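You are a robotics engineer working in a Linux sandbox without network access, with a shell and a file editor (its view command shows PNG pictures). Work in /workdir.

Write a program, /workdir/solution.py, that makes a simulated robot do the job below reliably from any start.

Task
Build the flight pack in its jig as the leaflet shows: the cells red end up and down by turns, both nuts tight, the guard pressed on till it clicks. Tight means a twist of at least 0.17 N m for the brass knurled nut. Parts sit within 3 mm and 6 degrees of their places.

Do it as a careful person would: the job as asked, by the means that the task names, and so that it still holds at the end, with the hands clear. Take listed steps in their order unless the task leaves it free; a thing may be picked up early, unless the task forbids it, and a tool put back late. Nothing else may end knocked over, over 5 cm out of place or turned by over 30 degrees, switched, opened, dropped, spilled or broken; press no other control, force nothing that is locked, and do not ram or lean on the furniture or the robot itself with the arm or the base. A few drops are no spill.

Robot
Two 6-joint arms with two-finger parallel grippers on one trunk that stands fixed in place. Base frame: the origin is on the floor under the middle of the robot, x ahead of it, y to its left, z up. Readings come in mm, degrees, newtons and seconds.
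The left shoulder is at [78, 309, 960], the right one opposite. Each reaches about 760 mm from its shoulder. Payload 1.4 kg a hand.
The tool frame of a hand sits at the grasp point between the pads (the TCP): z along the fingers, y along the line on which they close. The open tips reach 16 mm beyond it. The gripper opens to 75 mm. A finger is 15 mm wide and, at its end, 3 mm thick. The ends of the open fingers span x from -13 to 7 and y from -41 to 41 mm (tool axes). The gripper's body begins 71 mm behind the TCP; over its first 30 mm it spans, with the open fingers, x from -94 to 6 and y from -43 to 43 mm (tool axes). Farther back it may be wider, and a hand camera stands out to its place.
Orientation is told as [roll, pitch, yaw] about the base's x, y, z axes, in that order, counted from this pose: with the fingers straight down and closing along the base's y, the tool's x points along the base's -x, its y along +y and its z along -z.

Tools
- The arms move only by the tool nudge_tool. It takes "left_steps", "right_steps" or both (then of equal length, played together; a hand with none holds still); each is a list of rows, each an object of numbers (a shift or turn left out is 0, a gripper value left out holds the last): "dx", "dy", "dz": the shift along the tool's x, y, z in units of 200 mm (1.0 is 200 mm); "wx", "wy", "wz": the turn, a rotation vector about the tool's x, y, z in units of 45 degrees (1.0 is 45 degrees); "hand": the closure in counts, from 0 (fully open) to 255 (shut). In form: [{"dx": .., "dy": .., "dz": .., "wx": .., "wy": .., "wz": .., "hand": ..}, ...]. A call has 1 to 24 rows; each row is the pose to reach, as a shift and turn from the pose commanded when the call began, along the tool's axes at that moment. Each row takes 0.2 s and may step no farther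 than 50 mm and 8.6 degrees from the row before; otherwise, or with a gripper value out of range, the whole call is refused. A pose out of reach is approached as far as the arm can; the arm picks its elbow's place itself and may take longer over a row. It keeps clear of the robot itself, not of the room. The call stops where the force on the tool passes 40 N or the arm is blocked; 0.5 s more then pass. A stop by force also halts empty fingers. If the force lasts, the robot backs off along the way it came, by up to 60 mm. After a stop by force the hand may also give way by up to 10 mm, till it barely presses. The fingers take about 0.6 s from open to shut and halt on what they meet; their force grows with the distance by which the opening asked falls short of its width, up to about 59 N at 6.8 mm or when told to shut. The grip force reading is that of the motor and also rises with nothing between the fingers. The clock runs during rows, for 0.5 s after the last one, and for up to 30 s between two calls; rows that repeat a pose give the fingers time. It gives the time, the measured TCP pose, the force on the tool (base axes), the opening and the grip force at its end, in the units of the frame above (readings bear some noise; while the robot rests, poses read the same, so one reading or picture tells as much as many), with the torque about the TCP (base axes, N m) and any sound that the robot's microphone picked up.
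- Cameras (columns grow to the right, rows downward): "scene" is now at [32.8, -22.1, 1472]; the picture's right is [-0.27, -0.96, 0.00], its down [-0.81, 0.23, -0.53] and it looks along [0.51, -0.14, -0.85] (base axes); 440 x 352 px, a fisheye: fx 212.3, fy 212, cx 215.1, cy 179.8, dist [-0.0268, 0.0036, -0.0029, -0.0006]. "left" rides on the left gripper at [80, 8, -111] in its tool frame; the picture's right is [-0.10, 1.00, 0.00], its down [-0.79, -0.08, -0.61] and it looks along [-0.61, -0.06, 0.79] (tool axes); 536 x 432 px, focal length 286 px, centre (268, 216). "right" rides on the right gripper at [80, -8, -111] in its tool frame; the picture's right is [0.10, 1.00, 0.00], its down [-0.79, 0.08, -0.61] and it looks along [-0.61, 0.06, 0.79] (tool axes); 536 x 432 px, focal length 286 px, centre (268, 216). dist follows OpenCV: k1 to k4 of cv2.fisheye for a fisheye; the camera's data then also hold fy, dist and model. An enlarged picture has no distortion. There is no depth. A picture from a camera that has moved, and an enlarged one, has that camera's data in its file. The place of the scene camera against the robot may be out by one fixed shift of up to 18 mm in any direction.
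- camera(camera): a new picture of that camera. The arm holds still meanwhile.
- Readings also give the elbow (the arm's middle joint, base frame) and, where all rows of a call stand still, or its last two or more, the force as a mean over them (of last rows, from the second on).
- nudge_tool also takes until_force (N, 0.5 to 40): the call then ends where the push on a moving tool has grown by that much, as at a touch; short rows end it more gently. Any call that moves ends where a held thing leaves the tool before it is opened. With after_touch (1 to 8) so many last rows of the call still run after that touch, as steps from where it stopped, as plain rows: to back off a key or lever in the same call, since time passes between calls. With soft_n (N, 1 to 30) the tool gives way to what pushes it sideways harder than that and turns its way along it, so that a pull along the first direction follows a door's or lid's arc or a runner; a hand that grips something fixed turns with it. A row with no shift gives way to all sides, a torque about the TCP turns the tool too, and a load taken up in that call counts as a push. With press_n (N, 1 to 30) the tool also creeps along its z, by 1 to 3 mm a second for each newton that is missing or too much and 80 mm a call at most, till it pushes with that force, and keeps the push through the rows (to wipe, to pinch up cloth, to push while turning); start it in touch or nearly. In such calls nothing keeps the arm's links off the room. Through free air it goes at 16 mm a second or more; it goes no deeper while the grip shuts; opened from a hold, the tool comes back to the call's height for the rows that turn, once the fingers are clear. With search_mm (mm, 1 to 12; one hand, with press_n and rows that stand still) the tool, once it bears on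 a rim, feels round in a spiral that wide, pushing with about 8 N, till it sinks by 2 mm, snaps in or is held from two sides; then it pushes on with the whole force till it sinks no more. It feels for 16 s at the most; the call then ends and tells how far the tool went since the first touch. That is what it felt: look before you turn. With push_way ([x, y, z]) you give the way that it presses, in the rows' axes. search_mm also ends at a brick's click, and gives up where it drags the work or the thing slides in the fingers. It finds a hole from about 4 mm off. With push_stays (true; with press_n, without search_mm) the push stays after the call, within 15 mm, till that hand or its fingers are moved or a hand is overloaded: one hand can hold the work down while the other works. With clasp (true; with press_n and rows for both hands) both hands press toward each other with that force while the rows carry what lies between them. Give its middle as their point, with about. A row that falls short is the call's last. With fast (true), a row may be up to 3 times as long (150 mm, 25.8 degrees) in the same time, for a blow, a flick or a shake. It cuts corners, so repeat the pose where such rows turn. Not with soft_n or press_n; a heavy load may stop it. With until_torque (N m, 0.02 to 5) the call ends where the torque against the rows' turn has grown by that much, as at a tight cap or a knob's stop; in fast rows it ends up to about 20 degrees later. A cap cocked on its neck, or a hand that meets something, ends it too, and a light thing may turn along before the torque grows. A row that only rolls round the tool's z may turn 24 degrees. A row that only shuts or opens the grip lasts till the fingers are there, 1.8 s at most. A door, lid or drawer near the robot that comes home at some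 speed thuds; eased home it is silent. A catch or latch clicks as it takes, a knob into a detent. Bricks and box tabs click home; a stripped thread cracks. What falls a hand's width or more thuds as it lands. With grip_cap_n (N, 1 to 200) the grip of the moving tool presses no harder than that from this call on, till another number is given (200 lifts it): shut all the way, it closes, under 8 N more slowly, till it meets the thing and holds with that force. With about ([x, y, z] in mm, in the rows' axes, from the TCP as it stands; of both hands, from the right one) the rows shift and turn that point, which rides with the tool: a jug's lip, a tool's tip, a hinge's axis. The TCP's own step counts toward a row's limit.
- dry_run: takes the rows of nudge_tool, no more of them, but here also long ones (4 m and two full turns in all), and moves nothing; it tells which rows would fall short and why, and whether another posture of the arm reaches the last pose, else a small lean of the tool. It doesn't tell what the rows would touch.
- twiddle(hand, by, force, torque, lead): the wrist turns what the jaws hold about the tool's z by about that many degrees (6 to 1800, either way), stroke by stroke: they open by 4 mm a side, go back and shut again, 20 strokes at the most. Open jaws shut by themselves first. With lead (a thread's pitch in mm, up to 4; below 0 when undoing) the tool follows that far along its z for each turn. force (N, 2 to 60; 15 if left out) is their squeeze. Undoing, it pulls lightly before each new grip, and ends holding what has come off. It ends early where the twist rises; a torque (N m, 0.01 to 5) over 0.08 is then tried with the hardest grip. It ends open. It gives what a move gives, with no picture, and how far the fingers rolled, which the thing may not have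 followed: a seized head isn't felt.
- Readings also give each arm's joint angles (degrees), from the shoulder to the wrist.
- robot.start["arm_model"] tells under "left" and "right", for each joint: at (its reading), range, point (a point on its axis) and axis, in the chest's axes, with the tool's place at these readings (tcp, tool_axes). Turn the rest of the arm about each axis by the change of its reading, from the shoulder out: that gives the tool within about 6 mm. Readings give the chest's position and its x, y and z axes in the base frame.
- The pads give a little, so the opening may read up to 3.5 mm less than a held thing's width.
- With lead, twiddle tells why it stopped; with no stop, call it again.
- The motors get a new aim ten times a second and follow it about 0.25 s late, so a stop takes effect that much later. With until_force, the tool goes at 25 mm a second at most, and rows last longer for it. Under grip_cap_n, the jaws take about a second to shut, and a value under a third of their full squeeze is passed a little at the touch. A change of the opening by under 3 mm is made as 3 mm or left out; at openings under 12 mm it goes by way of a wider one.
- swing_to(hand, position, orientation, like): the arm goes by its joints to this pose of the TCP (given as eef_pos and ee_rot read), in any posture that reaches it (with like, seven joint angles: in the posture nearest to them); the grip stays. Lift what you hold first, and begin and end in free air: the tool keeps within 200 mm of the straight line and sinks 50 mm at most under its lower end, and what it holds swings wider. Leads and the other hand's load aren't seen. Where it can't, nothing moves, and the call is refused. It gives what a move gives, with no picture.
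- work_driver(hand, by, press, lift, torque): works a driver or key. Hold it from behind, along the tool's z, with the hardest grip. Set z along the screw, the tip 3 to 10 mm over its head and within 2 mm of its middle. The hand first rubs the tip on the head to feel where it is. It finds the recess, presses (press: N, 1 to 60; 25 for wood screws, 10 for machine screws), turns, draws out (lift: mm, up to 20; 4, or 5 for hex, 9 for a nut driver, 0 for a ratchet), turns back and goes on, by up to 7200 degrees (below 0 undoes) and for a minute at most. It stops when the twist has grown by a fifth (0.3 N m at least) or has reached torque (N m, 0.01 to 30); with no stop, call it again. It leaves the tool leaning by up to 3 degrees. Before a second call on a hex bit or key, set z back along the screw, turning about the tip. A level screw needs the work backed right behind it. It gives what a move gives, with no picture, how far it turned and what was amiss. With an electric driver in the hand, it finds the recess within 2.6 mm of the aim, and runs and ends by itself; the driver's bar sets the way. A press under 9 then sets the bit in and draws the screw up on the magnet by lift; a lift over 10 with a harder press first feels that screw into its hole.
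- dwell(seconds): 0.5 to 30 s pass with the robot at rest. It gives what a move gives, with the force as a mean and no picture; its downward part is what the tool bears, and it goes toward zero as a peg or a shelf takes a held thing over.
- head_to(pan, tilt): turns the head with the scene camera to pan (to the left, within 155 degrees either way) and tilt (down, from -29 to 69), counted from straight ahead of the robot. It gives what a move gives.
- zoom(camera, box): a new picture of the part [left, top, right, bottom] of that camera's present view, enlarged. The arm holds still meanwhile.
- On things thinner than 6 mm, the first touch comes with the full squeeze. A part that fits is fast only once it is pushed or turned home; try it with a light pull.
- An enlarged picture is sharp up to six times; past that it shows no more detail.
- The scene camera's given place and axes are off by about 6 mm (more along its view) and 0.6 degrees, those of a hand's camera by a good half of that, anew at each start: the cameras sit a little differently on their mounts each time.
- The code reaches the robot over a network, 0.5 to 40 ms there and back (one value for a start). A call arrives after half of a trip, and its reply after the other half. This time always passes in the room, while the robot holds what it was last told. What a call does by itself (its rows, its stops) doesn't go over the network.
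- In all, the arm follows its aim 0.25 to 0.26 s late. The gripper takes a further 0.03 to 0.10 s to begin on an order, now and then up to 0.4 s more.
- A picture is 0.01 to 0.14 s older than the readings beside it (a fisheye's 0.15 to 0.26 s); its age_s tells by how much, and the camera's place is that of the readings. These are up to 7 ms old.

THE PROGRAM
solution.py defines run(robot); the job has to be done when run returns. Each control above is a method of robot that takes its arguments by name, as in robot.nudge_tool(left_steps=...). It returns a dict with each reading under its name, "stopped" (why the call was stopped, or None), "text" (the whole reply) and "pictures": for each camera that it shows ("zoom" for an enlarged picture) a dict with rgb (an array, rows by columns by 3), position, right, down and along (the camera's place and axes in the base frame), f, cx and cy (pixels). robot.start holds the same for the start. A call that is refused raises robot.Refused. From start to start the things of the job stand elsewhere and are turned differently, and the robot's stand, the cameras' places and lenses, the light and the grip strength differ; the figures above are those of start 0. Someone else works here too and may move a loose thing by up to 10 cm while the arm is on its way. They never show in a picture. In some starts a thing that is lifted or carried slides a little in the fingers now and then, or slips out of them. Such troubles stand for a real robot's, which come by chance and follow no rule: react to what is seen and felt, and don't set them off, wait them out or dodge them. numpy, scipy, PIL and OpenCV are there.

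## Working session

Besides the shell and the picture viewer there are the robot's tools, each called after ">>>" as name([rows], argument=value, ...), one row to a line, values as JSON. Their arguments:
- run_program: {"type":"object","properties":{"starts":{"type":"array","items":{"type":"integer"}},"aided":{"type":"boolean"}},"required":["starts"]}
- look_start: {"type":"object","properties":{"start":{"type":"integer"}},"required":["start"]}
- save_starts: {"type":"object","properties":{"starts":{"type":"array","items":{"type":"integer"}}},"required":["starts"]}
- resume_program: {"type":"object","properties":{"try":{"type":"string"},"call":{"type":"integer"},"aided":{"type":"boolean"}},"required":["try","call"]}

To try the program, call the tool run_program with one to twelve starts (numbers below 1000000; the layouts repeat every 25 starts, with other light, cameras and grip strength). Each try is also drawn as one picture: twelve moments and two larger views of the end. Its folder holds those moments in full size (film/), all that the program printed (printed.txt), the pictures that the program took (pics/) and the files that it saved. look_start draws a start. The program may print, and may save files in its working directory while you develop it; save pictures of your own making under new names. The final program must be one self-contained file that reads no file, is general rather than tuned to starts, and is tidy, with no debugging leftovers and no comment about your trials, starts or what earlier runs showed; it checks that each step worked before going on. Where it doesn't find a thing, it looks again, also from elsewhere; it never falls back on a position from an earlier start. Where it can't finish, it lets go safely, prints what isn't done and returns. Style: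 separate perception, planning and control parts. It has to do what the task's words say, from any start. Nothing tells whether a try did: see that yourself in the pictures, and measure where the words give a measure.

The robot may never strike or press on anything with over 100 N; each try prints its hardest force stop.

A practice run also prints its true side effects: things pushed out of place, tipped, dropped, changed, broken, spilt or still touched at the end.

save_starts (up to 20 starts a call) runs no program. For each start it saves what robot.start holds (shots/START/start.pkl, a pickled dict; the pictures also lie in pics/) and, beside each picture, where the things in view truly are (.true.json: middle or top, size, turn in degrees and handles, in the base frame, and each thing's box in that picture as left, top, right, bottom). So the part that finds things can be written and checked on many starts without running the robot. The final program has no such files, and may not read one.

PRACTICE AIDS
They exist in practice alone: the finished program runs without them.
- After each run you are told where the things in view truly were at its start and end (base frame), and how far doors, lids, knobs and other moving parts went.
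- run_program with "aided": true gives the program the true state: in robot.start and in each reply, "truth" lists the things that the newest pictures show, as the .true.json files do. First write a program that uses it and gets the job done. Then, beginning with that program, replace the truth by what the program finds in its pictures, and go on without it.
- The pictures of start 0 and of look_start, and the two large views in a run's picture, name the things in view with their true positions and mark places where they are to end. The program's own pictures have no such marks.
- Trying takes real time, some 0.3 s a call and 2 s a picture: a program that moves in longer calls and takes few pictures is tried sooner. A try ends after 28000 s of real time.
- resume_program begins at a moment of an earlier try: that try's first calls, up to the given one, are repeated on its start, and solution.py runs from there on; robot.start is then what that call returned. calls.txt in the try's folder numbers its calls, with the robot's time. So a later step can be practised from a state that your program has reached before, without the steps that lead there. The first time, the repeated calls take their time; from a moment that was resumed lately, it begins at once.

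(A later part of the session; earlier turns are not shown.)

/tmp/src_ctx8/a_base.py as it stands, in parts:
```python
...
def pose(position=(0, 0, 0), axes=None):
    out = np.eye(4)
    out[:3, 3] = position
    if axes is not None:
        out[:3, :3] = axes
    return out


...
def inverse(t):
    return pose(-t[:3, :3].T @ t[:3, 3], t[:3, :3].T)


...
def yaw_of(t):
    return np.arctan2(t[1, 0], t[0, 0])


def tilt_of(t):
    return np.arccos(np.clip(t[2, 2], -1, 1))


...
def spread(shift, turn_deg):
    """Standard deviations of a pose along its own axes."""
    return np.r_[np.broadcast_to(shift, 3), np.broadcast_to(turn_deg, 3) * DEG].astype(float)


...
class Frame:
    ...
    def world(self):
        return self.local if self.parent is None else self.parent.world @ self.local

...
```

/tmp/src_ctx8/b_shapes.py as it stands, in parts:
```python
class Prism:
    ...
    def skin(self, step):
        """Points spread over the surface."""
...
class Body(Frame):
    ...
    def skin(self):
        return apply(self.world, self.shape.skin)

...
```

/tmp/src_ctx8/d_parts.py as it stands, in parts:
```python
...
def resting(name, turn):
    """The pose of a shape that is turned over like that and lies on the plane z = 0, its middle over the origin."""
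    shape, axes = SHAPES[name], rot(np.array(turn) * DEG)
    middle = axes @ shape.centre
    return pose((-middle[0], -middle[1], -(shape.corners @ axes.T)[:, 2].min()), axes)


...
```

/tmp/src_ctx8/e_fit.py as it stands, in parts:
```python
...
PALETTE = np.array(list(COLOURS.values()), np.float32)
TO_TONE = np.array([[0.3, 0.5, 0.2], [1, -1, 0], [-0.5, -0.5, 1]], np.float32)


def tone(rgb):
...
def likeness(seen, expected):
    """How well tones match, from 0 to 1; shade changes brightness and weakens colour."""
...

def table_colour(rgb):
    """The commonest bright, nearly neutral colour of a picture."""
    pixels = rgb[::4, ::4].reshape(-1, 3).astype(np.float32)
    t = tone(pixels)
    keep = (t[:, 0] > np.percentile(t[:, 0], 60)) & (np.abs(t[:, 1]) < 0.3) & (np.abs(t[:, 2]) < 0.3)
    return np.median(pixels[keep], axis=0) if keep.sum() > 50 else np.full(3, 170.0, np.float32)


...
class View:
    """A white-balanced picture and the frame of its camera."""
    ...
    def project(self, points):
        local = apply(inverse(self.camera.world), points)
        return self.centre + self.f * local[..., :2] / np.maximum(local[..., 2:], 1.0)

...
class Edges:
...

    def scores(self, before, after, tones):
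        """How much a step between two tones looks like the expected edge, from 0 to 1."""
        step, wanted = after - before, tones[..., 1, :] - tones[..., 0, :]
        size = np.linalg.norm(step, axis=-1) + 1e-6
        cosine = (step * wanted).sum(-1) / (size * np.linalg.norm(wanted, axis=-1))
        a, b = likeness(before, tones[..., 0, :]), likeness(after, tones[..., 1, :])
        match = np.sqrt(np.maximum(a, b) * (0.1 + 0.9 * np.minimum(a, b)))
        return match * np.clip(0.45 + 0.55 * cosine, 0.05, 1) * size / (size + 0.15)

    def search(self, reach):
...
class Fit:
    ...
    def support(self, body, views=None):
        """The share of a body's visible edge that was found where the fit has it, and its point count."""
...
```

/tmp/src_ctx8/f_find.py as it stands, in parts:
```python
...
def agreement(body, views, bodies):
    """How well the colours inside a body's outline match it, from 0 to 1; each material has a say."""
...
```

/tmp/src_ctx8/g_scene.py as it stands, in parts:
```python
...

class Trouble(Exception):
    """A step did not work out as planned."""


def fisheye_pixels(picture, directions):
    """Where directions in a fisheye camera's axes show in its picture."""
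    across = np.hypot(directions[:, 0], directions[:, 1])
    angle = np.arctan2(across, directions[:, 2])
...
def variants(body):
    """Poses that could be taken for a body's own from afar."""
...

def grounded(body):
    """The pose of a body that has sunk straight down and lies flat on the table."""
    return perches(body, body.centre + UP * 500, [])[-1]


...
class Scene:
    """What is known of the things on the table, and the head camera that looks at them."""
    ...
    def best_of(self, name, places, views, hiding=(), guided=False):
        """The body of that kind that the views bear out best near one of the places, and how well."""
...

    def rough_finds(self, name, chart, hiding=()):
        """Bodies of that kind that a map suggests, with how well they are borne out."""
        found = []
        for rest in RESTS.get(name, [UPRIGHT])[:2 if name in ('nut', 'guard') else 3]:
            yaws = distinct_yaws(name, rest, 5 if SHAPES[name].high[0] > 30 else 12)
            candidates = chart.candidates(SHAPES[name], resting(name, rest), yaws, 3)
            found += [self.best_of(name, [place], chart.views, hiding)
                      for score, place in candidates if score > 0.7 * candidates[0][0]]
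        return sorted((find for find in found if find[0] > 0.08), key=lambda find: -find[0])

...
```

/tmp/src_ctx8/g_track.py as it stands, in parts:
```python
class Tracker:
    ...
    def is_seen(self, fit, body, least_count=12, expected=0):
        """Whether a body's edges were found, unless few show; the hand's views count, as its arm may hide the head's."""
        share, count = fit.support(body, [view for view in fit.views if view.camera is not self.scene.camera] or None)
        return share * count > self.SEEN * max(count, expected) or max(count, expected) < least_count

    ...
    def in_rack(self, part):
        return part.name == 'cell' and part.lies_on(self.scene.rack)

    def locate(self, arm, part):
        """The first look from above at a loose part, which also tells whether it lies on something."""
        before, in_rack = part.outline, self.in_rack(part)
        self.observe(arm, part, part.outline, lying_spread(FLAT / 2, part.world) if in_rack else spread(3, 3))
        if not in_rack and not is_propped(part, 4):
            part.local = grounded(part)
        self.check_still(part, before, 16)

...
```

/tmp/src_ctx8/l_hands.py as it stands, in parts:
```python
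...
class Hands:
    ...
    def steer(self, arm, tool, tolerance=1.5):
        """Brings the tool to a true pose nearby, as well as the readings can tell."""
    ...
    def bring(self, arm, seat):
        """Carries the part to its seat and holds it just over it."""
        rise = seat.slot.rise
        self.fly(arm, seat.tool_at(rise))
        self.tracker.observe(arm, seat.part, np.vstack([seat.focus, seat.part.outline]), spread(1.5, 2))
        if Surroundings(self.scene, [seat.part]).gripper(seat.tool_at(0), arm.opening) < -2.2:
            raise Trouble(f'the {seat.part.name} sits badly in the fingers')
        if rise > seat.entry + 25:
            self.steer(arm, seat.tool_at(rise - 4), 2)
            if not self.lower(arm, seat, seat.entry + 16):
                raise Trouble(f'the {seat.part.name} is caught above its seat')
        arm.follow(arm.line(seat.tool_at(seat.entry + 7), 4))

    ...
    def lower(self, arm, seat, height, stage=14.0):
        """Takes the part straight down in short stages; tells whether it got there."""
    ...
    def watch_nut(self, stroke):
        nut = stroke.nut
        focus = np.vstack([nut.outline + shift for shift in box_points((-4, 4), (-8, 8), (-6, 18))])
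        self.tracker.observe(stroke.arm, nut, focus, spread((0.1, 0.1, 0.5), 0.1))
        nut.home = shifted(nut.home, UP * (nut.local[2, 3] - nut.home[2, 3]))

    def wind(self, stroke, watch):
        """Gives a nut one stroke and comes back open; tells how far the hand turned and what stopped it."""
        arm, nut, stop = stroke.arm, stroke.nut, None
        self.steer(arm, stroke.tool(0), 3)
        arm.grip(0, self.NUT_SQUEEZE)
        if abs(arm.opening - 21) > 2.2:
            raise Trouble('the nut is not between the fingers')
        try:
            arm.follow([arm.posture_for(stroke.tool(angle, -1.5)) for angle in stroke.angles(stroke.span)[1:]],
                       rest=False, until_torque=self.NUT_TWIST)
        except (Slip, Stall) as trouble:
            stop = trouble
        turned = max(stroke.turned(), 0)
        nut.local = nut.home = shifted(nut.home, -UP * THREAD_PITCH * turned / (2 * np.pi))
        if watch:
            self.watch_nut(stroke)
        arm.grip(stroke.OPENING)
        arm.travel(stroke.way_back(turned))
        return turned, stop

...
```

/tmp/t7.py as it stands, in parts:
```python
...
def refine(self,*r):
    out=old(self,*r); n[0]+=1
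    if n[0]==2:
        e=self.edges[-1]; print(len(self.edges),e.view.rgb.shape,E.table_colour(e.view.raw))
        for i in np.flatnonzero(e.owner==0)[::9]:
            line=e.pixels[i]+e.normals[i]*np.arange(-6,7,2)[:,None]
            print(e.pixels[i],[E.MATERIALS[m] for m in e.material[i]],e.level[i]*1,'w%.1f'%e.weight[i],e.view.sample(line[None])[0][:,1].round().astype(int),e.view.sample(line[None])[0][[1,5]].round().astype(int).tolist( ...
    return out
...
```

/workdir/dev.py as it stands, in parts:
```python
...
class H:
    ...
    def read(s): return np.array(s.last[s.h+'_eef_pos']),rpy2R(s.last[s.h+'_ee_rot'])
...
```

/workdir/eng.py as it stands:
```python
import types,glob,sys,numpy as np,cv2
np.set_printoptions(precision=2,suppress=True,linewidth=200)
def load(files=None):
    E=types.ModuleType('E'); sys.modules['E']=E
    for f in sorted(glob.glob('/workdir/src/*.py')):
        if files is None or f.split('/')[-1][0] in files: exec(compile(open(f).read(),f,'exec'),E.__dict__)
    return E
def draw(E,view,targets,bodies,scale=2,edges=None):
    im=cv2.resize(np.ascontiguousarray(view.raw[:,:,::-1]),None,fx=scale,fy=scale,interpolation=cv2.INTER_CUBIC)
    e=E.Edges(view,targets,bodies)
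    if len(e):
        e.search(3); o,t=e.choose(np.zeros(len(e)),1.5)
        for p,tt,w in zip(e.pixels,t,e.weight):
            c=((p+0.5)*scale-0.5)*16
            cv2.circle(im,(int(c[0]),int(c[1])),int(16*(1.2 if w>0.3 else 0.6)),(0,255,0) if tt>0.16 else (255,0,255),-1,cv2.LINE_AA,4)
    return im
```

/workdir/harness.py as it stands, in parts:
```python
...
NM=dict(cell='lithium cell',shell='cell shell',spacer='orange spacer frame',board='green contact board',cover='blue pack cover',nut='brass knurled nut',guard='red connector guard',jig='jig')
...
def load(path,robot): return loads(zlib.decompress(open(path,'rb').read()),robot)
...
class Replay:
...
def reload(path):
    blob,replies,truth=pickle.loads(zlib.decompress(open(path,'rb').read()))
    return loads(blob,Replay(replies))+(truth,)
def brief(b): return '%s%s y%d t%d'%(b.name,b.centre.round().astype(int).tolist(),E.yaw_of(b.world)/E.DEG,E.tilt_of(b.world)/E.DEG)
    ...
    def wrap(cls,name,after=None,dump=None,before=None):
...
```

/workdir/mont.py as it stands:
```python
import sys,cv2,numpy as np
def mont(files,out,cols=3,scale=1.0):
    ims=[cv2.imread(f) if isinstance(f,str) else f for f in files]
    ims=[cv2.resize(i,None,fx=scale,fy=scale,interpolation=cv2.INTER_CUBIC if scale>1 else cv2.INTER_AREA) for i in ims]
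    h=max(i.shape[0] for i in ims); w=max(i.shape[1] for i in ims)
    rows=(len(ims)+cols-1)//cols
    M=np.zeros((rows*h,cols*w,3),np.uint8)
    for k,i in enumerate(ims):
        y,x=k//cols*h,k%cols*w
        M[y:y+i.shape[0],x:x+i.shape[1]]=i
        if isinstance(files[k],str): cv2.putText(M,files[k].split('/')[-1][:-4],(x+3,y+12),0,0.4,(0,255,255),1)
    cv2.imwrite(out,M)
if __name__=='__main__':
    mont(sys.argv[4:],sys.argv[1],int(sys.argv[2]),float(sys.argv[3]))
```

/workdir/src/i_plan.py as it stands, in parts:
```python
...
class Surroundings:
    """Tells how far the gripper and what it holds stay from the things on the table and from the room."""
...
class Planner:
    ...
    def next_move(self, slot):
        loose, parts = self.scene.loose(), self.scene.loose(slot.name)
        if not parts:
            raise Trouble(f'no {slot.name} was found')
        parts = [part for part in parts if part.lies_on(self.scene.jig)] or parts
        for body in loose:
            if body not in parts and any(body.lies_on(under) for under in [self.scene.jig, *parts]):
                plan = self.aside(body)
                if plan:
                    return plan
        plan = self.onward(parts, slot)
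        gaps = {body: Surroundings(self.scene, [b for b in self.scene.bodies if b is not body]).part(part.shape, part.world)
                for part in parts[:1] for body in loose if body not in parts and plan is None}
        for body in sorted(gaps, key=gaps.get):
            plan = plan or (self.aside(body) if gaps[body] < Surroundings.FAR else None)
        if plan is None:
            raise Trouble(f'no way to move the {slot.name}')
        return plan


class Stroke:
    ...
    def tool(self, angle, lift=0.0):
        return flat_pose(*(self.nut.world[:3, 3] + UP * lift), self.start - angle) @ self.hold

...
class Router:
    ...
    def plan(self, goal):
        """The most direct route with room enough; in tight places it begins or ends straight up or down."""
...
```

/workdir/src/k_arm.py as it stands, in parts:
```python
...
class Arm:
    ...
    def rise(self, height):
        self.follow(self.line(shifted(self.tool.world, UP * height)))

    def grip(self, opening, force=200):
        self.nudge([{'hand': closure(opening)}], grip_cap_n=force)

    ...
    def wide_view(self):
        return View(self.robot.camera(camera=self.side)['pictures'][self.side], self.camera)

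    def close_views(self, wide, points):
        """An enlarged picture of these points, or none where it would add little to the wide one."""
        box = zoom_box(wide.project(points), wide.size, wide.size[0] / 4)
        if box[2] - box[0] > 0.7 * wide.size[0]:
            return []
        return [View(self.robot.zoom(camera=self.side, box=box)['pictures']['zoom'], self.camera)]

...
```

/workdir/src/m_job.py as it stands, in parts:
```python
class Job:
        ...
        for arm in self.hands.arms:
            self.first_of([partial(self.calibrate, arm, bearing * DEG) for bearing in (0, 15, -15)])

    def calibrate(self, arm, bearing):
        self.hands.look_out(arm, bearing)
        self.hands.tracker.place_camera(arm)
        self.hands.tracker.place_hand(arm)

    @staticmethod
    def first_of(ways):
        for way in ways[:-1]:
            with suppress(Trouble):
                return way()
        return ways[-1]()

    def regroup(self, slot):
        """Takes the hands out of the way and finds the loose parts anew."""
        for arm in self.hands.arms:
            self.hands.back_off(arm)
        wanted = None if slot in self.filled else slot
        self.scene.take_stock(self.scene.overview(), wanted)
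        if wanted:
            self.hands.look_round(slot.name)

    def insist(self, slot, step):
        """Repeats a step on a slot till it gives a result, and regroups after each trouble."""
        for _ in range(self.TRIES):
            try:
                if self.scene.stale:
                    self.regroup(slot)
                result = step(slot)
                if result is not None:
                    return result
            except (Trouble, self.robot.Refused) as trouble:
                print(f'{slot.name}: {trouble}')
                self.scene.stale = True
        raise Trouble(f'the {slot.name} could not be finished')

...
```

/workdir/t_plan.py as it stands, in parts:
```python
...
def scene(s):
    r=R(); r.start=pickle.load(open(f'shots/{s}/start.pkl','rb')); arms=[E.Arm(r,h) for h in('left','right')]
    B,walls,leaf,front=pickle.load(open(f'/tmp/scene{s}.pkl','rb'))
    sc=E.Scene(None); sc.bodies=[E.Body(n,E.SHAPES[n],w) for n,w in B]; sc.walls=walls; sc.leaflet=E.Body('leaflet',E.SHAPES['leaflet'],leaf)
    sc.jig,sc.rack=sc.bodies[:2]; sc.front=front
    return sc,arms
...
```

View /workdir/runs/041_start10/o1230.jpg

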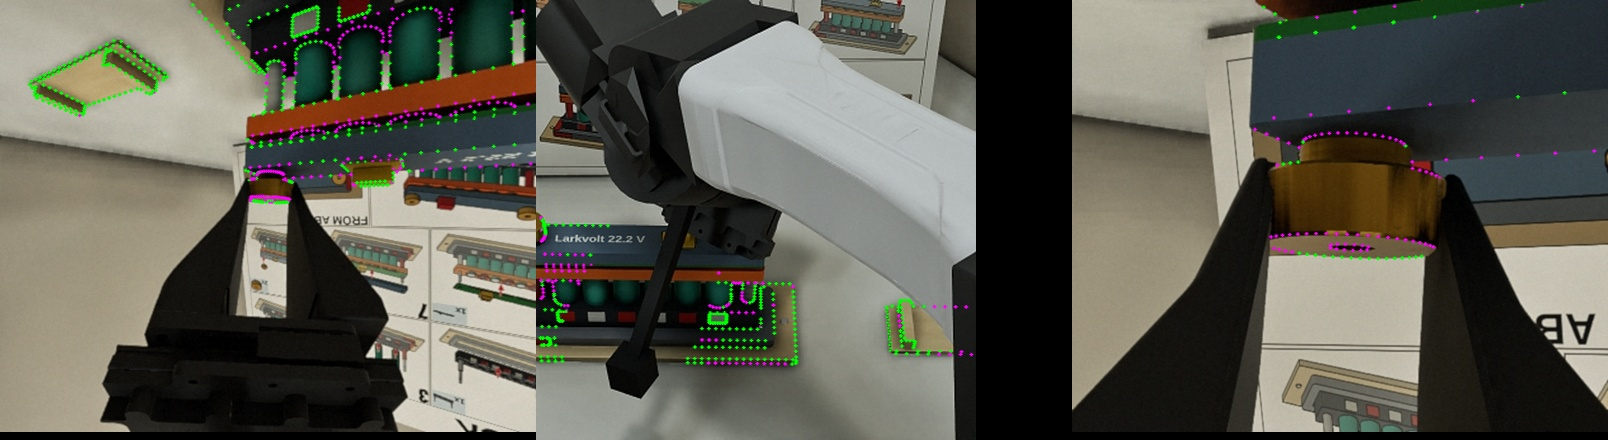

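```bash
cd /workdir; cat > ed.py <<'E'
def sub(path,a,b,n=1):
    path='/workdir/src/'+path
    s=open(path).read(); assert s.count(a)==n,(path,a,s.count(a)); open(path,'w').write(s.replace(a,b))
E
python3 - <<'E'
from ed import sub
sub('e_fit.py','''    def scores(self, before, after, tones):
        """How much a step between two tones looks like the expected edge, from 0 to 1."""
        step, wanted = after - before, tones[..., 1, :] - tones[..., 0, :]
        size = np.linalg.norm(step, axis=-1) + 1e-6
        cosine = (step * wanted).sum(-1) / (size * np.linalg.norm(wanted, axis=-1))
        a, b = likeness(before, tones[..., 0, :]), likeness(after, tones[..., 1, :])
        match = np.sqrt(np.maximum(a, b) * (0.1 + 0.9 * np.minimum(a, b)))
        return match * np.clip(0.45 + 0.55 * cosine, 0.05, 1) * size / (size + 0.15)
''','''    @staticmethod
    def scores(before, after, tones):
        """How much a step between two tones looks like the expected edge; one of the right hues may lie in shade."""
        first, second = tones[..., 0, :], tones[..., 1, :]
        hue = (second - first)[..., 1:]
        right_hue = np.clip(1.5 * ((after - before)[..., 1:] * hue).sum(-1), 0, (hue * hue).sum(-1))
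        right_hue /= np.maximum((hue * hue).sum(-1), 0.09)
        shaded = [np.where(BRIGHTNESS, np.minimum(wanted, seen), wanted)
                  for wanted, seen in ((first, before), (second, after))]
        return np.maximum(step_likeness(before, after, first, second),
                          0.6 * right_hue * step_likeness(before, after, *shaded))
''')
sub('e_fit.py','''def table_colour(rgb):''','''def step_likeness(before, after, first, second):
    """How well a step between two tones matches the step from the first to the second, from 0 to 1."""
    step, wanted = after - before, second - first
    size = np.linalg.norm(step, axis=-1) + 1e-6
    cosine = (step * wanted).sum(-1) / (size * (np.linalg.norm(wanted, axis=-1) + 1e-6))
    a, b = likeness(before, first), likeness(after, second)
    match = np.sqrt(np.maximum(a, b) * (0.1 + 0.9 * np.minimum(a, b)))
    return match * np.clip(0.45 + 0.55 * cosine, 0.05, 1) * size / (size + 0.15)


def table_colour(rgb):''')
sub('e_fit.py','''[-0.5, -0.5, 1]], np.float32)
''','''[-0.5, -0.5, 1]], np.float32)
BRIGHTNESS = np.array([True, False, False])
''')
sub('l_hands.py','''            if not self.lower(arm, seat, seat.entry + 16):
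''','''            if not any(self.lower(arm, seat, seat.entry + 16) or seat.height < rise - 20 for _ in range(2)):
''')
sub('l_hands.py','''    def wind(self, stroke, watch):
        """Gives a nut one stroke and comes back open; tells how far the hand turned and what stopped it."""
        arm, nut, stop = stroke.arm, stroke.nut, None
        self.steer(arm, stroke.tool(0), 3)
        arm.grip(0, self.NUT_SQUEEZE)
        if abs(arm.opening - 21) > 2.2:
            raise Trouble('the nut is not between the fingers')
''','''    def grip_nut(self, stroke):
        for count in range(3):
            self.steer(stroke.arm, stroke.tool(0, count), 3)
            stroke.arm.grip(0, self.NUT_SQUEEZE)
            if abs(stroke.arm.opening - 21) < 2.2:
                return
            stroke.arm.grip(stroke.OPENING)
            stroke.arm.rise(8)
            self.watch_nut(stroke)
        raise Trouble('the nut is not between the fingers')

    def wind(self, stroke, watch):
        """Gives a nut one stroke and comes back open; tells how far the hand turned and what stopped it."""
        arm, nut, stop = stroke.arm, stroke.nut, None
        self.grip_nut(stroke)
''')
E
cat src/b_shapes.py | sed -n 150,191p; ls runs/041_start19/obse* | tail -3; tail -22 runs/041_start19/trace.txt | cut -c1-250; cat t_scene.py; cat /tmp/route_b.txt
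```

```text
            faces = [k for k, face in enumerate(hull.simplices) if i in face and j in face]
            if len(faces) == 2:
                a, b = self.corners[[i, j]]
                rows += [np.r_[a + unit(b - a) * s, unit(b - a), hull.equations[faces].ravel()]
                         for s in stations(0, np.linalg.norm(b - a), step)]
        self.points, self.tangents, self.face_a, self.face_b = np.split(np.array(rows), [3, 6, 10], axis=1)

    def edges(self, eye):
        return self.points, self.tangents, (self.face_a @ np.r_[eye, 1]) * (self.face_b @ np.r_[eye, 1]) < 0

    def cast(self, origin, dirs):
        slope = dirs @ self.planes[:, :3].T
        t = -(self.planes[:, :3] @ origin + self.planes[:, 3]) / np.where(slope == 0, 1e-12, slope)
        t_in = np.where(slope < 0, t, -np.inf).max(1)
        t_out = np.where(slope >= 0, t, np.inf).min(1)
        zeros = np.zeros(len(dirs), int)
        return np.where((t_in < t_out) & (t_in > 0), t_in, np.inf), zeros + MATERIALS.index('robot'), zeros, zeros > 0


class Body(Frame):
    def __init__(self, name, shape, local, parent=None):
        super().__init__(local, parent)
        self.name, self.shape = name, shape

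    @property
    def centre(self):
        return apply(self.world, self.shape.centre)

    @property
    def outline(self):
        return apply(self.world, self.shape.corners)

    @property
    def skin(self):
        return apply(self.world, self.shape.skin)

    def lies_on(self, other):
        planes = ConvexHull(other.outline[:, :2], qhull_options='QJ').equations
        over = self.skin[(self.skin[:, :2] @ planes[:, :2].T + planes[:, 2]).max(1) < 0]
        return len(over) > 0 and over[:, 2].min() > other.outline[:, 2].min() + 3


runs/041_start19/obse0812.pkl
runs/041_start19/obse1059.pkl
runs/041_start19/obse1063.pkl
observe [1019-1022 t1244] nut sup 0.80/185 tool [-2.5 -1.4 -3.8 -0.4 0.1 0.2] part [-0.5 -0.1 -0.4 0.3 -0.1 0.0] worst 0.20/143 shell
locate [1019-1022 t1244] nut[391, 147, 747] y0 t0 T[405, 146, 746] y-162 t0
observe [1025-1027 t1250] nut sup 0.73/196 tool [0.3 -0.4 -0.3 -0.0 -0.0 -0.1] part [-0.5 -0.4 -0.0 -0.0 -0.0 -0.0] worst 0.92/97 jig
observe [1030-1032 t1256] nut sup 0.72/204 tool [0.7 -0.7 0.0 -0.0 0.0 -0.1] part [-0.2 0.2 0.0 0.0 -0.0 0.0] worst 0.92/89 jig
grasp [1015-1033 t1257] nut w 21.1 miss [-0.6 -1.1 -0.3 -0.0 -0.1 0.1]
observe [1034-1036 t1260] nut sup 0.92/141 tool [-0.2 0.0 -0.3 -0.0 0.0 -0.0] part [0.6 -1.2 0.5 -0.6 -0.2 -0.0] worst 0.92/47 shell
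!! 1037 nudge_tool None ['heard: thud'] 44.5 35.0
## DROP nut from [512.3 -74.3 861.5]
bring [1036-1038] RAISED Slip('dropped on purpose')
## PRINT nut: dropped on purpose
back_off [1038-1038 t1266]
back_off [1038-1042 t1275]
take_stock [1045-1050 t1275] 16 ['nut[611, -218, 747] y0 t0', 'guard[452, 379, 747] y73 t0'] TRUTH [('shell', [526, 0, 792], -90, 0), ('cell', [526, 55, 782], 80, 0), ('cell', [526, -10, 782], -80, 180), ('cell', [526, -32, 782], 170, 0), ('cell', [5
look_round [1050-1050 t1275]
== fill nut 11 ck 1050
next_move [1050-1050 t1275] nut[611, -218, 747] y0 t0 -> r 2.6 (l29 y9 rm22 op18) (l29 y59 rm26 op18) x0 real 1912
observe [1052-1055 t1287] nut sup 0.70/254 tool [-1.2 1.9 -0.1 0.2 0.1 0.1] part [3.7 -1.3 -4.5 0.1 -0.5 -0.0] worst 0.79/41 shell
locate [1052-1055 t1287] nut[615, -219, 747] y0 t0 T[627, -220, 746] y-41 t180
observe [1057-1059 t1291] nut sup 0.35/200 tool [0.4 -0.9 1.8 -0.2 -0.5 0.2] part [-2.4 -0.2 -0.0 0.0 -0.0 0.0] 
observe [1061-1063] RAISED Trouble('the nut is not where it should be')
grasp [1050-1063] RAISED Trouble('the nut is not where it should be')
## PRINT nut: the nut is not where it should be
import eng,pickle,numpy as np,cv2,glob,json,time,sys
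from mont import mont
from ortho import ortho
from t_dbg import E,mk
def truth(s):
    th={}
    for f in glob.glob(f'shots/{s}/pics/*.true.json'):
        for t in json.load(open(f))['things']: th[(t['name'],tuple(t['centre']))]=t
    if s>=10:
        for t in pickle.load(open(f'runs/034_start{s}/truth.pkl','rb')): th[(t['name'],tuple(t['centre']))]=t
    return list(th.values())
NM=dict(cell='lithium cell',shell='cell shell',spacer='orange spacer frame',board='green contact board',cover='blue pack cover',nut='brass knurled nut',guard='red connector guard')
ims=[];ST={}
for s in map(int,sys.argv[1:]):
    sc,views=mk(s)
    t0=time.time(); sc.survey(0,58); T=truth(s)
    pickle.dump(([(b.name,b.world) for b in sc.bodies],sc.walls,sc.leaflet.world,sc.front),open(f'/tmp/scene{s}.pkl','wb'))
    rows=[]
    for b in sc.bodies:
        c=[t for t in T if t['name']==NM.get(b.name)]
        if c:
            t=min(c,key=lambda t:np.linalg.norm(t['centre']-b.centre))
            rows.append((b.name,b.centre-t['centre'],E.wrap(E.yaw_of(b.world)-t['yaw']*E.DEG,2*np.pi/(E.SYMMETRY[b.name] or 1e9))/E.DEG,E.tilt_of(b.world)/E.DEG-t['tilt']))
    m=np.median([r[1] for r in rows],0)
    print(s,'%.1fs'%(time.time()-t0),len(sc.bodies),'front %.0f'%(sc.front-sc.jig.world[0,3]),'off',m,[(r[0],(r[1]-m).round(1).tolist(),round(r[2]),round(r[3])) for r in rows if np.abs(r[1]-m).max()>2.5 or abs(r[2])>2 or abs(r[3])>2])
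start 10 [554.0  24.0]
     tight park 4
   cell [565.0 259.0] 89 -> l 8.3 (l39 y59 rm23 op18) (l40 y-80 rm14 op18) x0 0.5s
   cell [566.0 311.0] 89 VIA [422.0  -7.0] l 6.4 (l-10 y109 rm16 op18) (l-10 y-144 rm22 op18) x0 2.6s
   cover [ 616.0 -324.0] 74 PULL r 11.4 (l50 y-28 rm31 op0) [-52.0 -13.5] ang 45 2.2s
   cover [ 588.0 -302.0] 29 VIA [ 444.0 -266.0] r 8.1 (l19 y28 rm20 op18) (l20 y80 rm38 op18) x-14 1.4s
   legs 16 flights 34 rows 745, plan 13s, min j2 -12 strokes [('left', 130, 30), ('right', 135, 45)] 23s
start 11 [485.0 101.0]
     tight with cell 3
   cover [ 611.0 -148.0] -57 PULL r 9.4 (l35 y22 rm20 op0) [-70.0  13.5] ang 30 3.0s
     tight pull 5
   cover [ 598.0 -163.0] -27 -> l 8.1 (l40 y-27 rm8 op18) (l39 y-90 rm29 op18) x-71 0.0s
   legs 14 flights 29 rows 571, plan 10s, min j2 -12 strokes [('left', 155, 15), ('left', 170, 0)] 17s
start 12 [526.0 -72.0]
```

```bash
cd /workdir; python3 - <<'E'
from ed import sub
sub('g_scene.py','''class Trouble(Exception):
    """A step did not work out as planned."""
''','''class Trouble(Exception):
    """A step did not work out as planned."""


class Surprise(Trouble):
    """A closer look has changed what was known, so the step needs a new plan."""
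''')
sub('g_scene.py','''    def rough_finds(self''','''    def review(self, part, views, hiding):
        """Turns a part another way round if close views bear that out better."""
        self.bodies.remove(part)
        own = self.best_of(part.name, [part.world], views, hiding)[0]
        places = [place for place in variants(part) if not looks_alike(part, place)]
        quality, rival = self.best_of(part.name, places, views, hiding)
        self.bodies.append(part)
        if quality > max(1.1 * own, self.LIKELY) and not looks_alike(part, rival.local):
            part.local = rival.local
            raise Surprise(f'the {part.name} lies another way round than it seemed')

    def rough_finds(self''')
sub('g_scene.py','''def grounded(body):''','''def looks_alike(body, place):
    """Whether a pose is turned much like a body's own, as far as its shape can tell."""
    turn = inverse(body.world) @ place
    period = 2 * np.pi / (SYMMETRY[body.name] or 360)
    return tilt_of(turn) < 25 * DEG and abs(wrap(yaw_of(turn), period)) < 25 * DEG


def grounded(body):''')
sub('g_track.py','''        before, in_rack = part.outline, self.in_rack(part)
''','''        before, in_rack = part.outline, self.in_rack(part)
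        if not in_rack and part.name in ('cell', 'cover', 'nut', 'guard'):
            wide = arm.wide_view()
            self.scene.review(part, [wide, *arm.close_views(wide, part.outline)], arm.bodies)
''')
sub('g_track.py','''which also tells whether it lies on something.''','''which also tells how it lies and whether on something.''')
sub('g_track.py','''"""Whether a body's edges were found, unless few show; the hand's views count, as its arm may hide the head's."""''','''"""Whether a body's edges were found, unless few show; the head's view is left out, as the arm may hide it."""''')
sub('m_job.py','''                self.scene.stale = True
        raise Trouble(f'the {slot.name} could''','''                self.scene.stale |= not isinstance(trouble, Surprise)
        raise Trouble(f'the {slot.name} could''')
sub('i_plan.py','''        gaps = {body: Surroundings(self.scene, [b for b in self.scene.bodies if b is not body]).part(part.shape, part.world)
                for part in parts[:1] for body in loose if body not in parts and plan is None}
''','''        gaps = {body: np.linalg.norm(body.skin[::7, None] - parts[0].skin[::7], axis=-1).min()
                for body in loose if body not in parts and plan is None}
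''')
E
cat > /tmp/t8.py <<'E'
import sys,glob; sys.path.insert(0,'/workdir')
from harness import *
old=E.Scene.best_of
def bo(self,*a,**k):
    r=old(self,*a,**k); res.append('%.2f t%d'%(r[0],E.tilt_of(r[1].world)/E.DEG) if r[1] else '-'); return r
E.Scene.best_of=bo
for f in sys.argv[1:]:
    T,a,k,truth=reload(f); arm,part=a[:2]
    if part.parent is not None or T.in_rack(part) or part.name not in('cell','cover','nut','guard'): continue
    rs=[r['pictures'] for r in arm.robot.replies if 'pictures' in r]
    views=[E.View(p.get(arm.side) or p['zoom'],arm.camera) for p in rs if np.linalg.norm((p.get(arm.side) or p['zoom'])['position']-arm.camera.world[:3,3])<60]
    res=[]; t0=time.time(); b=brief(part); tr=min([t for t in truth if t['name']==NM[part.name]] or [dict(centre=np.zeros(3),tilt=-1)],key=lambda t:np.linalg.norm(t['centre']-part.centre))
    try: T.scene.review(part,views,arm.bodies)
    except E.Surprise: res.append('SURPRISE')
    print(f[5:],b,'true tilt',tr['tilt'],len(views),res,'%.1fs'%(time.time()-t0))
E
python3 /tmp/t8.py runs/04*/obse*.pkl; cat /tmp/route_b.txt
```

```text
040_start0/obse0662.pkl cover[629, -386, 745] y114 t0 true tilt 0 2 ['0.53 t0', '0.34 t0'] 0.4s
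040_start3/obse0359.pkl cell[557, -15, 798] y79 t178 true tilt 0 2 ['0.16 t179', '0.01 t0'] 0.8s
040_start3/obse0545.pkl cell[399, 74, 773] y34 t180 true tilt 180 2 ['0.09 t179', '0.00 t0'] 0.4s
040_start3/obse0548.pkl cell[399, 74, 773] y34 t180 true tilt 180 2 ['0.08 t179', '0.03 t0'] 0.4s
040_start3/obse0553.pkl cell[399, 74, 773] y34 t179 true tilt 180 2 ['0.12 t179', '0.03 t0'] 0.4s
040_start3/obse0989.pkl nut[450, 252, 747] y0 t0 true tilt 0 2 ['0.22 t0', '0.13 t179'] 3.2s
040_start5/obse0662.pkl cover[616, -329, 745] y107 t0 true tilt 0 2 ['0.73 t0', '0.49 t0'] 0.5s
040_start5/obse0668.pkl cover[616, -329, 745] y108 t0 true tilt 0 2 ['0.61 t0', '0.38 t0'] 0.5s
040_start5/obse0675.pkl cover[615, -329, 745] y108 t0 true tilt 0 2 ['0.49 t0', '0.36 t0'] 0.4s
040_start5/obse0678.pkl cover[615, -329, 745] y108 t0 true tilt 0 2 ['0.46 t0', '0.35 t0'] 0.5s
040_start7/obse0459.pkl cell[558, 66, 795] y-90 t178 true tilt 180 2 ['0.16 t179', '0.02 t1'] 0.9s
041_start17/obse0750.pkl nut[358, 367, 747] y0 t0 true tilt 0 2 ['0.23 t0', '0.20 t179'] 3.5s
041_start17/obse0939.pkl nut[442, 116, 747] y0 t0 true tilt 0 2 ['0.22 t0', '0.10 t90'] 3.3s
041_start17/obse0946.pkl nut[442, 116, 747] y0 t0 true tilt 0 2 ['0.23 t0', '0.11 t89'] 3.2s
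041_start19/obse0808.pkl cover[401, -397, 745] y61 t0 true tilt 0 2 ['0.71 t0', '0.50 t0'] 0.5s
041_start19/obse0812.pkl cover[401, -397, 745] y61 t0 true tilt 0 2 ['0.69 t0', '0.40 t0'] 0.5s
041_start19/obse1059.pkl nut[615, -219, 747] y0 t0 true tilt 180 2 ['0.17 t0', '0.36 t179', 'SURPRISE'] 3.5s
041_start19/obse1063.pkl nut[612, -219, 747] y0 t0 true tilt 180 2 ['0.12 t0', '0.28 t179', 'SURPRISE'] 3.5s
041_start6/obse0252.pkl cell[449, -25, 773] y0 t0 true tilt 0 2 ['0.25 t0', '0.02 t179'] 0.4s
041_start6/obse0255.pkl cell[448, -25, 773] y0 t0 true tilt 0 2 ['0.21 t0', '0.03 t179'] 0.4s
041_start6/obse0258.pkl cell[449, -25, 773] y0 t0 true tilt 0 2 ['0.23 t0', '0.04 t179'] 0.4s
041_start6/obse0720.pkl cover[576, -233, 745] y-77 t0 true tilt 0 2 ['0.34 t0', '0.33 t0'] 0.4s
041_start6/obse0771.pkl cover[552, -234, 745] y-90 t0 true tilt 0 2 ['0.73 t0', '0.44 t0'] 0.6s
041_start6/obse0778.pkl cover[553, -234, 745] y-89 t0 true tilt 0 2 ['0.64 t0', '0.37 t0'] 0.5s
041_start6/obse0784.pkl cover[553, -233, 745] y-89 t0 true tilt 0 2 ['0.61 t0', '0.35 t0'] 0.5s
041_start6/obse0855.pkl nut[401, 171, 747] y0 t0 true tilt 0 2 ['0.28 t0', '0.30 t179'] 3.3s
041_start6/obse1015.pkl nut[514, -126, 747] y0 t0 true tilt 163 2 ['0.15 t0', '0.16 t179'] 7.8s
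041_start6/obse1019.pkl nut[514, -126, 747] y0 t0 true tilt 163 2 ['0.15 t0', '0.15 t179'] 6.8s
041_start6/obse1064.pkl nut[521, -80, 839] y-129 t1 true tilt 180 2 ['0.06 t2', '0.06 t179'] 5.3s
start 10 [554.0  24.0]
     tight park 4
   cell [565.0 259.0] 89 -> l 8.3 (l39 y59 rm23 op18) (l40 y-80 rm14 op18) x0 0.5s
   cell [566.0 311.0] 89 VIA [422.0  -7.0] l 6.4 (l-10 y109 rm16 op18) (l-10 y-144 rm22 op18) x0 2.6s
   cover [ 616.0 -324.0] 74 PULL r 11.4 (l50 y-28 rm31 op0) [-52.0 -13.5] ang 45 2.2s
   cover [ 588.0 -302.0] 29 VIA [ 444.0 -266.0] r 8.1 (l19 y28 rm20 op18) (l20 y80 rm38 op18) x-14 1.4s
   legs 16 flights 34 rows 745, plan 13s, min j2 -12 strokes [('left', 130, 30), ('right', 135, 45)] 23s
start 11 [485.0 101.0]
     tight with cell 3
   cover [ 611.0 -148.0] -57 PULL r 9.4 (l35 y22 rm20 op0) [-70.0  13.5] ang 30 3.0s
     tight pull 5
   cover [ 598.0 -163.0] -27 -> l 8.1 (l40 y-27 rm8 op18) (l39 y-90 rm29 op18) x-71 0.0s
   legs 14 flights 29 rows 571, plan 10s, min j2 -12 strokes [('left', 155, 15), ('left', 170, 0)] 17s
start 12 [526.0 -72.0]
   cell [536.0 163.0] 90 -> l 7.7 (l34 y-70 rm27 op18) (l34 y-70 rm15 op18) x0 0.5s
   cell [536.0 215.0] 90 VIA [425.0  31.0] l 5.5 (l-5 y-110 rm19 op18) (l-5 y54 rm23 op18) x0 2.7s
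   cell [480.0 216.0] 90 -> r 7.2 (l50 y49 rm13 op18) (l50 y89 rm24 op18) x0 0.1s
   cover [ 581.0 -412.0] 15 VIA [ 399.0 -149.0] r 5.6 (l24 y14 rm23 op18) (l24 y94 rm40 op18) x-15 2.0s
   guard [390.0 232.0] 102 -> l 7.5 (l44 y12 rm23 op17) (l44 y0 rm10 op17) x0 0.0s
   legs 15 flights 35 rows 706, plan 11s, min j2 -12 strokes [('left', 135, 45), ('right', 170, 10)] 19s
start 13 [559.0 -26.0]
   cell [509.0 261.0] 90 -> l 7.5 (l-34 y-99 rm21 op18) (l-35 y90 rm6 op18) x0 0.6s
   cell [566.0 209.0] 90 VIA [411.0  -6.0] l 10.3 (l-15 y100 rm16 op18) (l-15 y-141 rm23 op18) x0 5.1s
   cell [411.0  -6.0] -151 -> r 7.0 (l-34 y-71 rm23 op18) (l-34 y-89 rm11 op18) x0 0.3s
   cell [565.0 261.0] 90 VIA [405.0 -13.0] l 6.3 (l20 y10 rm21 op18) (l19 y-112 rm24 op18) x0 2.1s
   spacer [ 519.0 -263.0] 93 -> r 8.5 (l-19 y-86 rm15 op12) (l-19 y-89 rm11 op18) x-71 0.2s
   board [ 625.0 -283.0] 0 VIA [ 410.0 -419.0] r 9.6 (l32 y0 rm16 op18) (l29 y-91 rm42 op18) x26 1.4s
   cover [ 663.0 -309.0] 56 PULL r 18.4 (l45 y2 rm9 op0) [ 52.0 -13.5] ang 60 1.9s
     tight pull 5
   legs 17 flights 40 rows 784, plan 16s, min j2 -12 strokes [('left', 115, 35), ('right', 135, 35)] 30s
start 14 [558.0 -29.0]
   shell [ 440.0 -320.0] -67 VIA [ 408.0 -369.0] r 7.6 (l9 y-66 rm38 op18) (l9 y84 rm24 op18) x0 4.3s
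   cell [510.0 259.0] 90 -> l 7.5 (l-35 y-100 rm21 op18) (l-34 y89 rm6 op18) x0 0.6s
   cell [566.0 259.0] 90 VIA [402.0 -32.0] l 10.0 (l20 y-10 rm21 op18) (l20 y-12 rm27 op18) x0 4.9s
   cell [566.0 207.0] 90 VIA [473.0  -8.0] l 6.0 (l20 y-10 rm20 op18) (l20 y-36 rm20 op18) x0 2.2s
   board [ 621.0 -341.0] -27 VIA [ 460.0 -317.0] r 10.8 (l28 y-26 rm10 op18) (l34 y-82 rm33 op18) x25 1.5s
   cover [ 603.0 -271.0] -101 -> r 11.4 (l49 y79 rm6 op18) (l50 y89 rm10 op18) x-30 1.4s
   legs 17 flights 41 rows 840, plan 13s, min j2 -7 strokes [('left', 115, 35), ('right', 130, 30)] 31s
start 15 [551.0  45.0]
     tight park 4
   cell [557.0 333.0] 90 -> l 8.4 (l34 y-59 rm23 op18) (l35 y-69 rm13 op18) x0 0.2s
   board [ 501.0 -307.0] 47 VIA [ 473.0 -174.0] r 9.2 (l4 y46 rm17 op18) (l0 y-80 rm29 op18) x26 1.2s
   cover [ 669.0 -184.0] -39 PULL r 10.2 (l35 y16 rm15 op0) [-70.0  13.5] ang 30 2.4s
   cover [ 661.0 -203.0] -9 VIA [ 431.0 -157.0] r 10.1 (l30 y-8 rm14 op18) (l29 y104 rm22 op18) x-29 1.6s
   legs 16 flights 36 rows 641, plan 11s, min j2 -12 strokes [('right', 120, 40), ('left', 140, 25)] 20s
start 16 [489.0 114.0]
```

```bash
cd /workdir; python3 - <<'E'
import json,glob,pickle
for s in range(20):
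    th={}
    for f in glob.glob(f'shots/{s}/pics/*.true.json'):
        for t in json.load(open(f))['things']: th[(t['name'],tuple(t['centre']))]=t
    if s>=10:
        for t in pickle.load(open(f'runs/034_start{s}/truth.pkl','rb')): th[(t['name'],tuple(t['centre']))]=t
    print(s,[(t['name'].split()[-1],int(t['tilt'])) for t in th.values() if t['tilt'] not in (0,) and 'cell' not in t['name'].split()[-1]], sum('nut' in t['name'] for t in th.values()))
E
grep -m3 -A1 take_stock runs/041_start10/trace.txt | cut -c1-900
cat > /tmp/t9.py <<'E'
import sys,glob; sys.path.insert(0,'/workdir')
from harness import *
from mont import mont
ims=[]
for f in sys.argv[1:]:
    T,a,k,truth=reload(f); arm,part=a[:2]; sc=T.scene
    rs=[r['pictures'] for r in arm.robot.replies if 'pictures' in r]
    views=[E.View(p.get(arm.side) or p['zoom'],arm.camera) for p in rs if np.linalg.norm((p.get(arm.side) or p['zoom'])['position']-arm.camera.world[:3,3])<60]
    sc.bodies.remove(part); out=[]
    for rest in (E.UPRIGHT,E.OVER):
        axes=E.resting('nut',rest)[:3,:3]
        q,b=sc.best_of('nut',[E.pose(part.centre-axes@part.shape.centre,axes)],views,arm.bodies)
        bodies=sc.bodies+arm.bodies+[b]; fit=E.Fit(views,[b],bodies,{b:E.spread(.01,.01)}).refine(2)
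        out.append('q%.2f sup %.2f/%d agr %.2f'%(q,*fit.support(b),E.agreement(b,views,bodies)))
        im=eng.draw(E,views[-1],[b],bodies,1); c=views[-1].project(b.centre).astype(int); x,y=np.clip(c,110,views[-1].size-110); ims.append(np.array(im)[y-110:y+110,x-110:x+110])
    print(f,out)
mont(ims,'/tmp/o.jpg',8)
E
python3 /tmp/t9.py runs/040_start3/obse0989.pkl runs/041_start17/obse{0750,0939,0946}.pkl runs/041_start6/obse{0855,1015,1019}.pkl runs/041_start19/obse10{59,63}.pkl
```

```text
0 [] 2
1 [] 2
2 [] 2
3 [] 2
4 [] 2
5 [] 2
6 [] 0
7 [] 2
8 [('board', 6)] 2
9 [('board', 11)] 2
10 [] 2
11 [('board', 3)] 2
12 [('board', 8)] 2
13 [('board', 3)] 0
14 [('board', 6)] 0
15 [('board', 6)] 2
16 [('board', 4)] 2
17 [('board', 1)] 2
18 [] 2
19 [('board', 6)] 2
take_stock [9-16 t15] 16 ['shell[441, -202, 787] y-96 t0', 'board[642, -306, 759] y-108 t0', 'spacer[489, -221, 745] y89 t0', 'cover[627, -334, 745] y74 t0', 'nut[439, 233, 747] y0 t0', 'nut[464, 332, 747] y0 t0', 'guard[412, 384, 747] y63 t0'] TRUTH [('shell', [444, -188, 786], -96, 0), ('cell', [513, 271, 776], -90, 0), ('cell', [513, 323, 776], -90, 180), ('cell', [569, 219, 776], -90, 0), ('cell', [569, 323, 776], -90, 180), ('cell', [513, 219, 776], -90, 0), ('cell', [569, 271, 776], -90, 180), ('frame', [491, -204, 745], -90, 0), ('board', [641, -286, 760], -105, 0), ('cover', [629, -312, 745], -105, 0), ('nut', [435, 239, 746], -76, 0), ('nut', [458, 337, 746], 19, 0), ('guard', [406, 386, 747], 64, 0)]
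place_camera [18-20 t40] 0.78/192 [-5.1 -0.8 -1.1 0.0 -0.2 0.1]
--
take_stock [214-224 t243] 16 ['board[629, -299, 759] y-108 t0', 'spacer[479, -215, 745] y-90 t0', 'cover[615, -324, 745] y-106 t0', 'cell[469, 103, 773] y0 t0', 'nut[431, 230, 747] y0 t0', 'nut[455, 327, 747] y0 t0', 'guard[404, 378, 747] y62 t0'] TRUTH [('shell', [561, 36, 792], -90, 0), ('cell', [513, 271, 776], -90, 0), ('cell', [513, 323, 776], -90, 180), ('cell', [569, 323, 776], -90, 180), ('cell', [476, 113, 772], 100, 0), ('cell', [569, 271, 776], -90, 180), ('frame', [491, -204, 745], -90, 0), ('board', [641, -286, 760], -105, 0), ('cover', [629, -312, 745], -105, 0), ('nut', [435, 239, 746], -76, 0), ('nut', [458, 337, 746], 19, 0), ('guard', [406, 386, 747], 64, 0)]
look_round [224-224 t243]
--
take_stock [699-706 t777] 16 ['cover[615, -324, 745] y-106 t0', 'nut[431, 230, 747] y0 t0', 'nut[455, 327, 747] y0 t0', 'guard[404, 378, 747] y62 t0'] TRUTH [('shell', [561, 36, 792], -90, 0), ('cell', [561, 89, 782], -80, 0), ('cell', [561, 68, 782], -89, 180), ('cell', [562, 4, 782], -170, 0), ('cell', [562, -18, 782], -130, 180), ('cell', [561, 47, 782], 10, 0), ('cell', [561, 25, 782], -140, 180), ('frame', [561, 36, 806], -90, 0), ('board', [561, 36, 825], -90, 0), ('cover', [629, -312, 745], -105, 0), ('nut', [435, 239, 746], -76, 0), ('nut', [458, 337, 746], 19, 0), ('guard', [406, 386, 747], 64, 0)]
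look_round [706-706 t777]
runs/040_start3/obse0989.pkl ['q0.22 sup 0.59/193 agr 0.38', 'q0.13 sup 0.35/193 agr 0.40']
runs/041_start17/obse0750.pkl ['q0.24 sup 0.48/136 agr 0.49', 'q0.20 sup 0.44/160 agr 0.50']
runs/041_start17/obse0939.pkl ['q0.22 sup 0.61/181 agr 0.36', 'q0.08 sup 0.26/196 agr 0.34']
runs/041_start17/obse0946.pkl ['q0.23 sup 0.66/188 agr 0.35', 'q0.08 sup 0.26/197 agr 0.34']
runs/041_start6/obse0855.pkl ['q0.28 sup 0.55/125 agr 0.50', 'q0.30 sup 0.64/156 agr 0.51']
runs/041_start6/obse1015.pkl ['q0.15 sup 0.42/79 agr 0.35', 'q0.16 sup 0.50/153 agr 0.36']
runs/041_start6/obse1019.pkl ['q0.15 sup 0.45/71 agr 0.33', 'q0.15 sup 0.50/155 agr 0.34']
runs/041_start19/obse1059.pkl ['q0.17 sup 0.34/196 agr 0.48', 'q0.36 sup 0.74/205 agr 0.53']
runs/041_start19/obse1063.pkl ['q0.13 sup 0.29/203 agr 0.44', 'q0.28 sup 0.62/207 agr 0.49']
```

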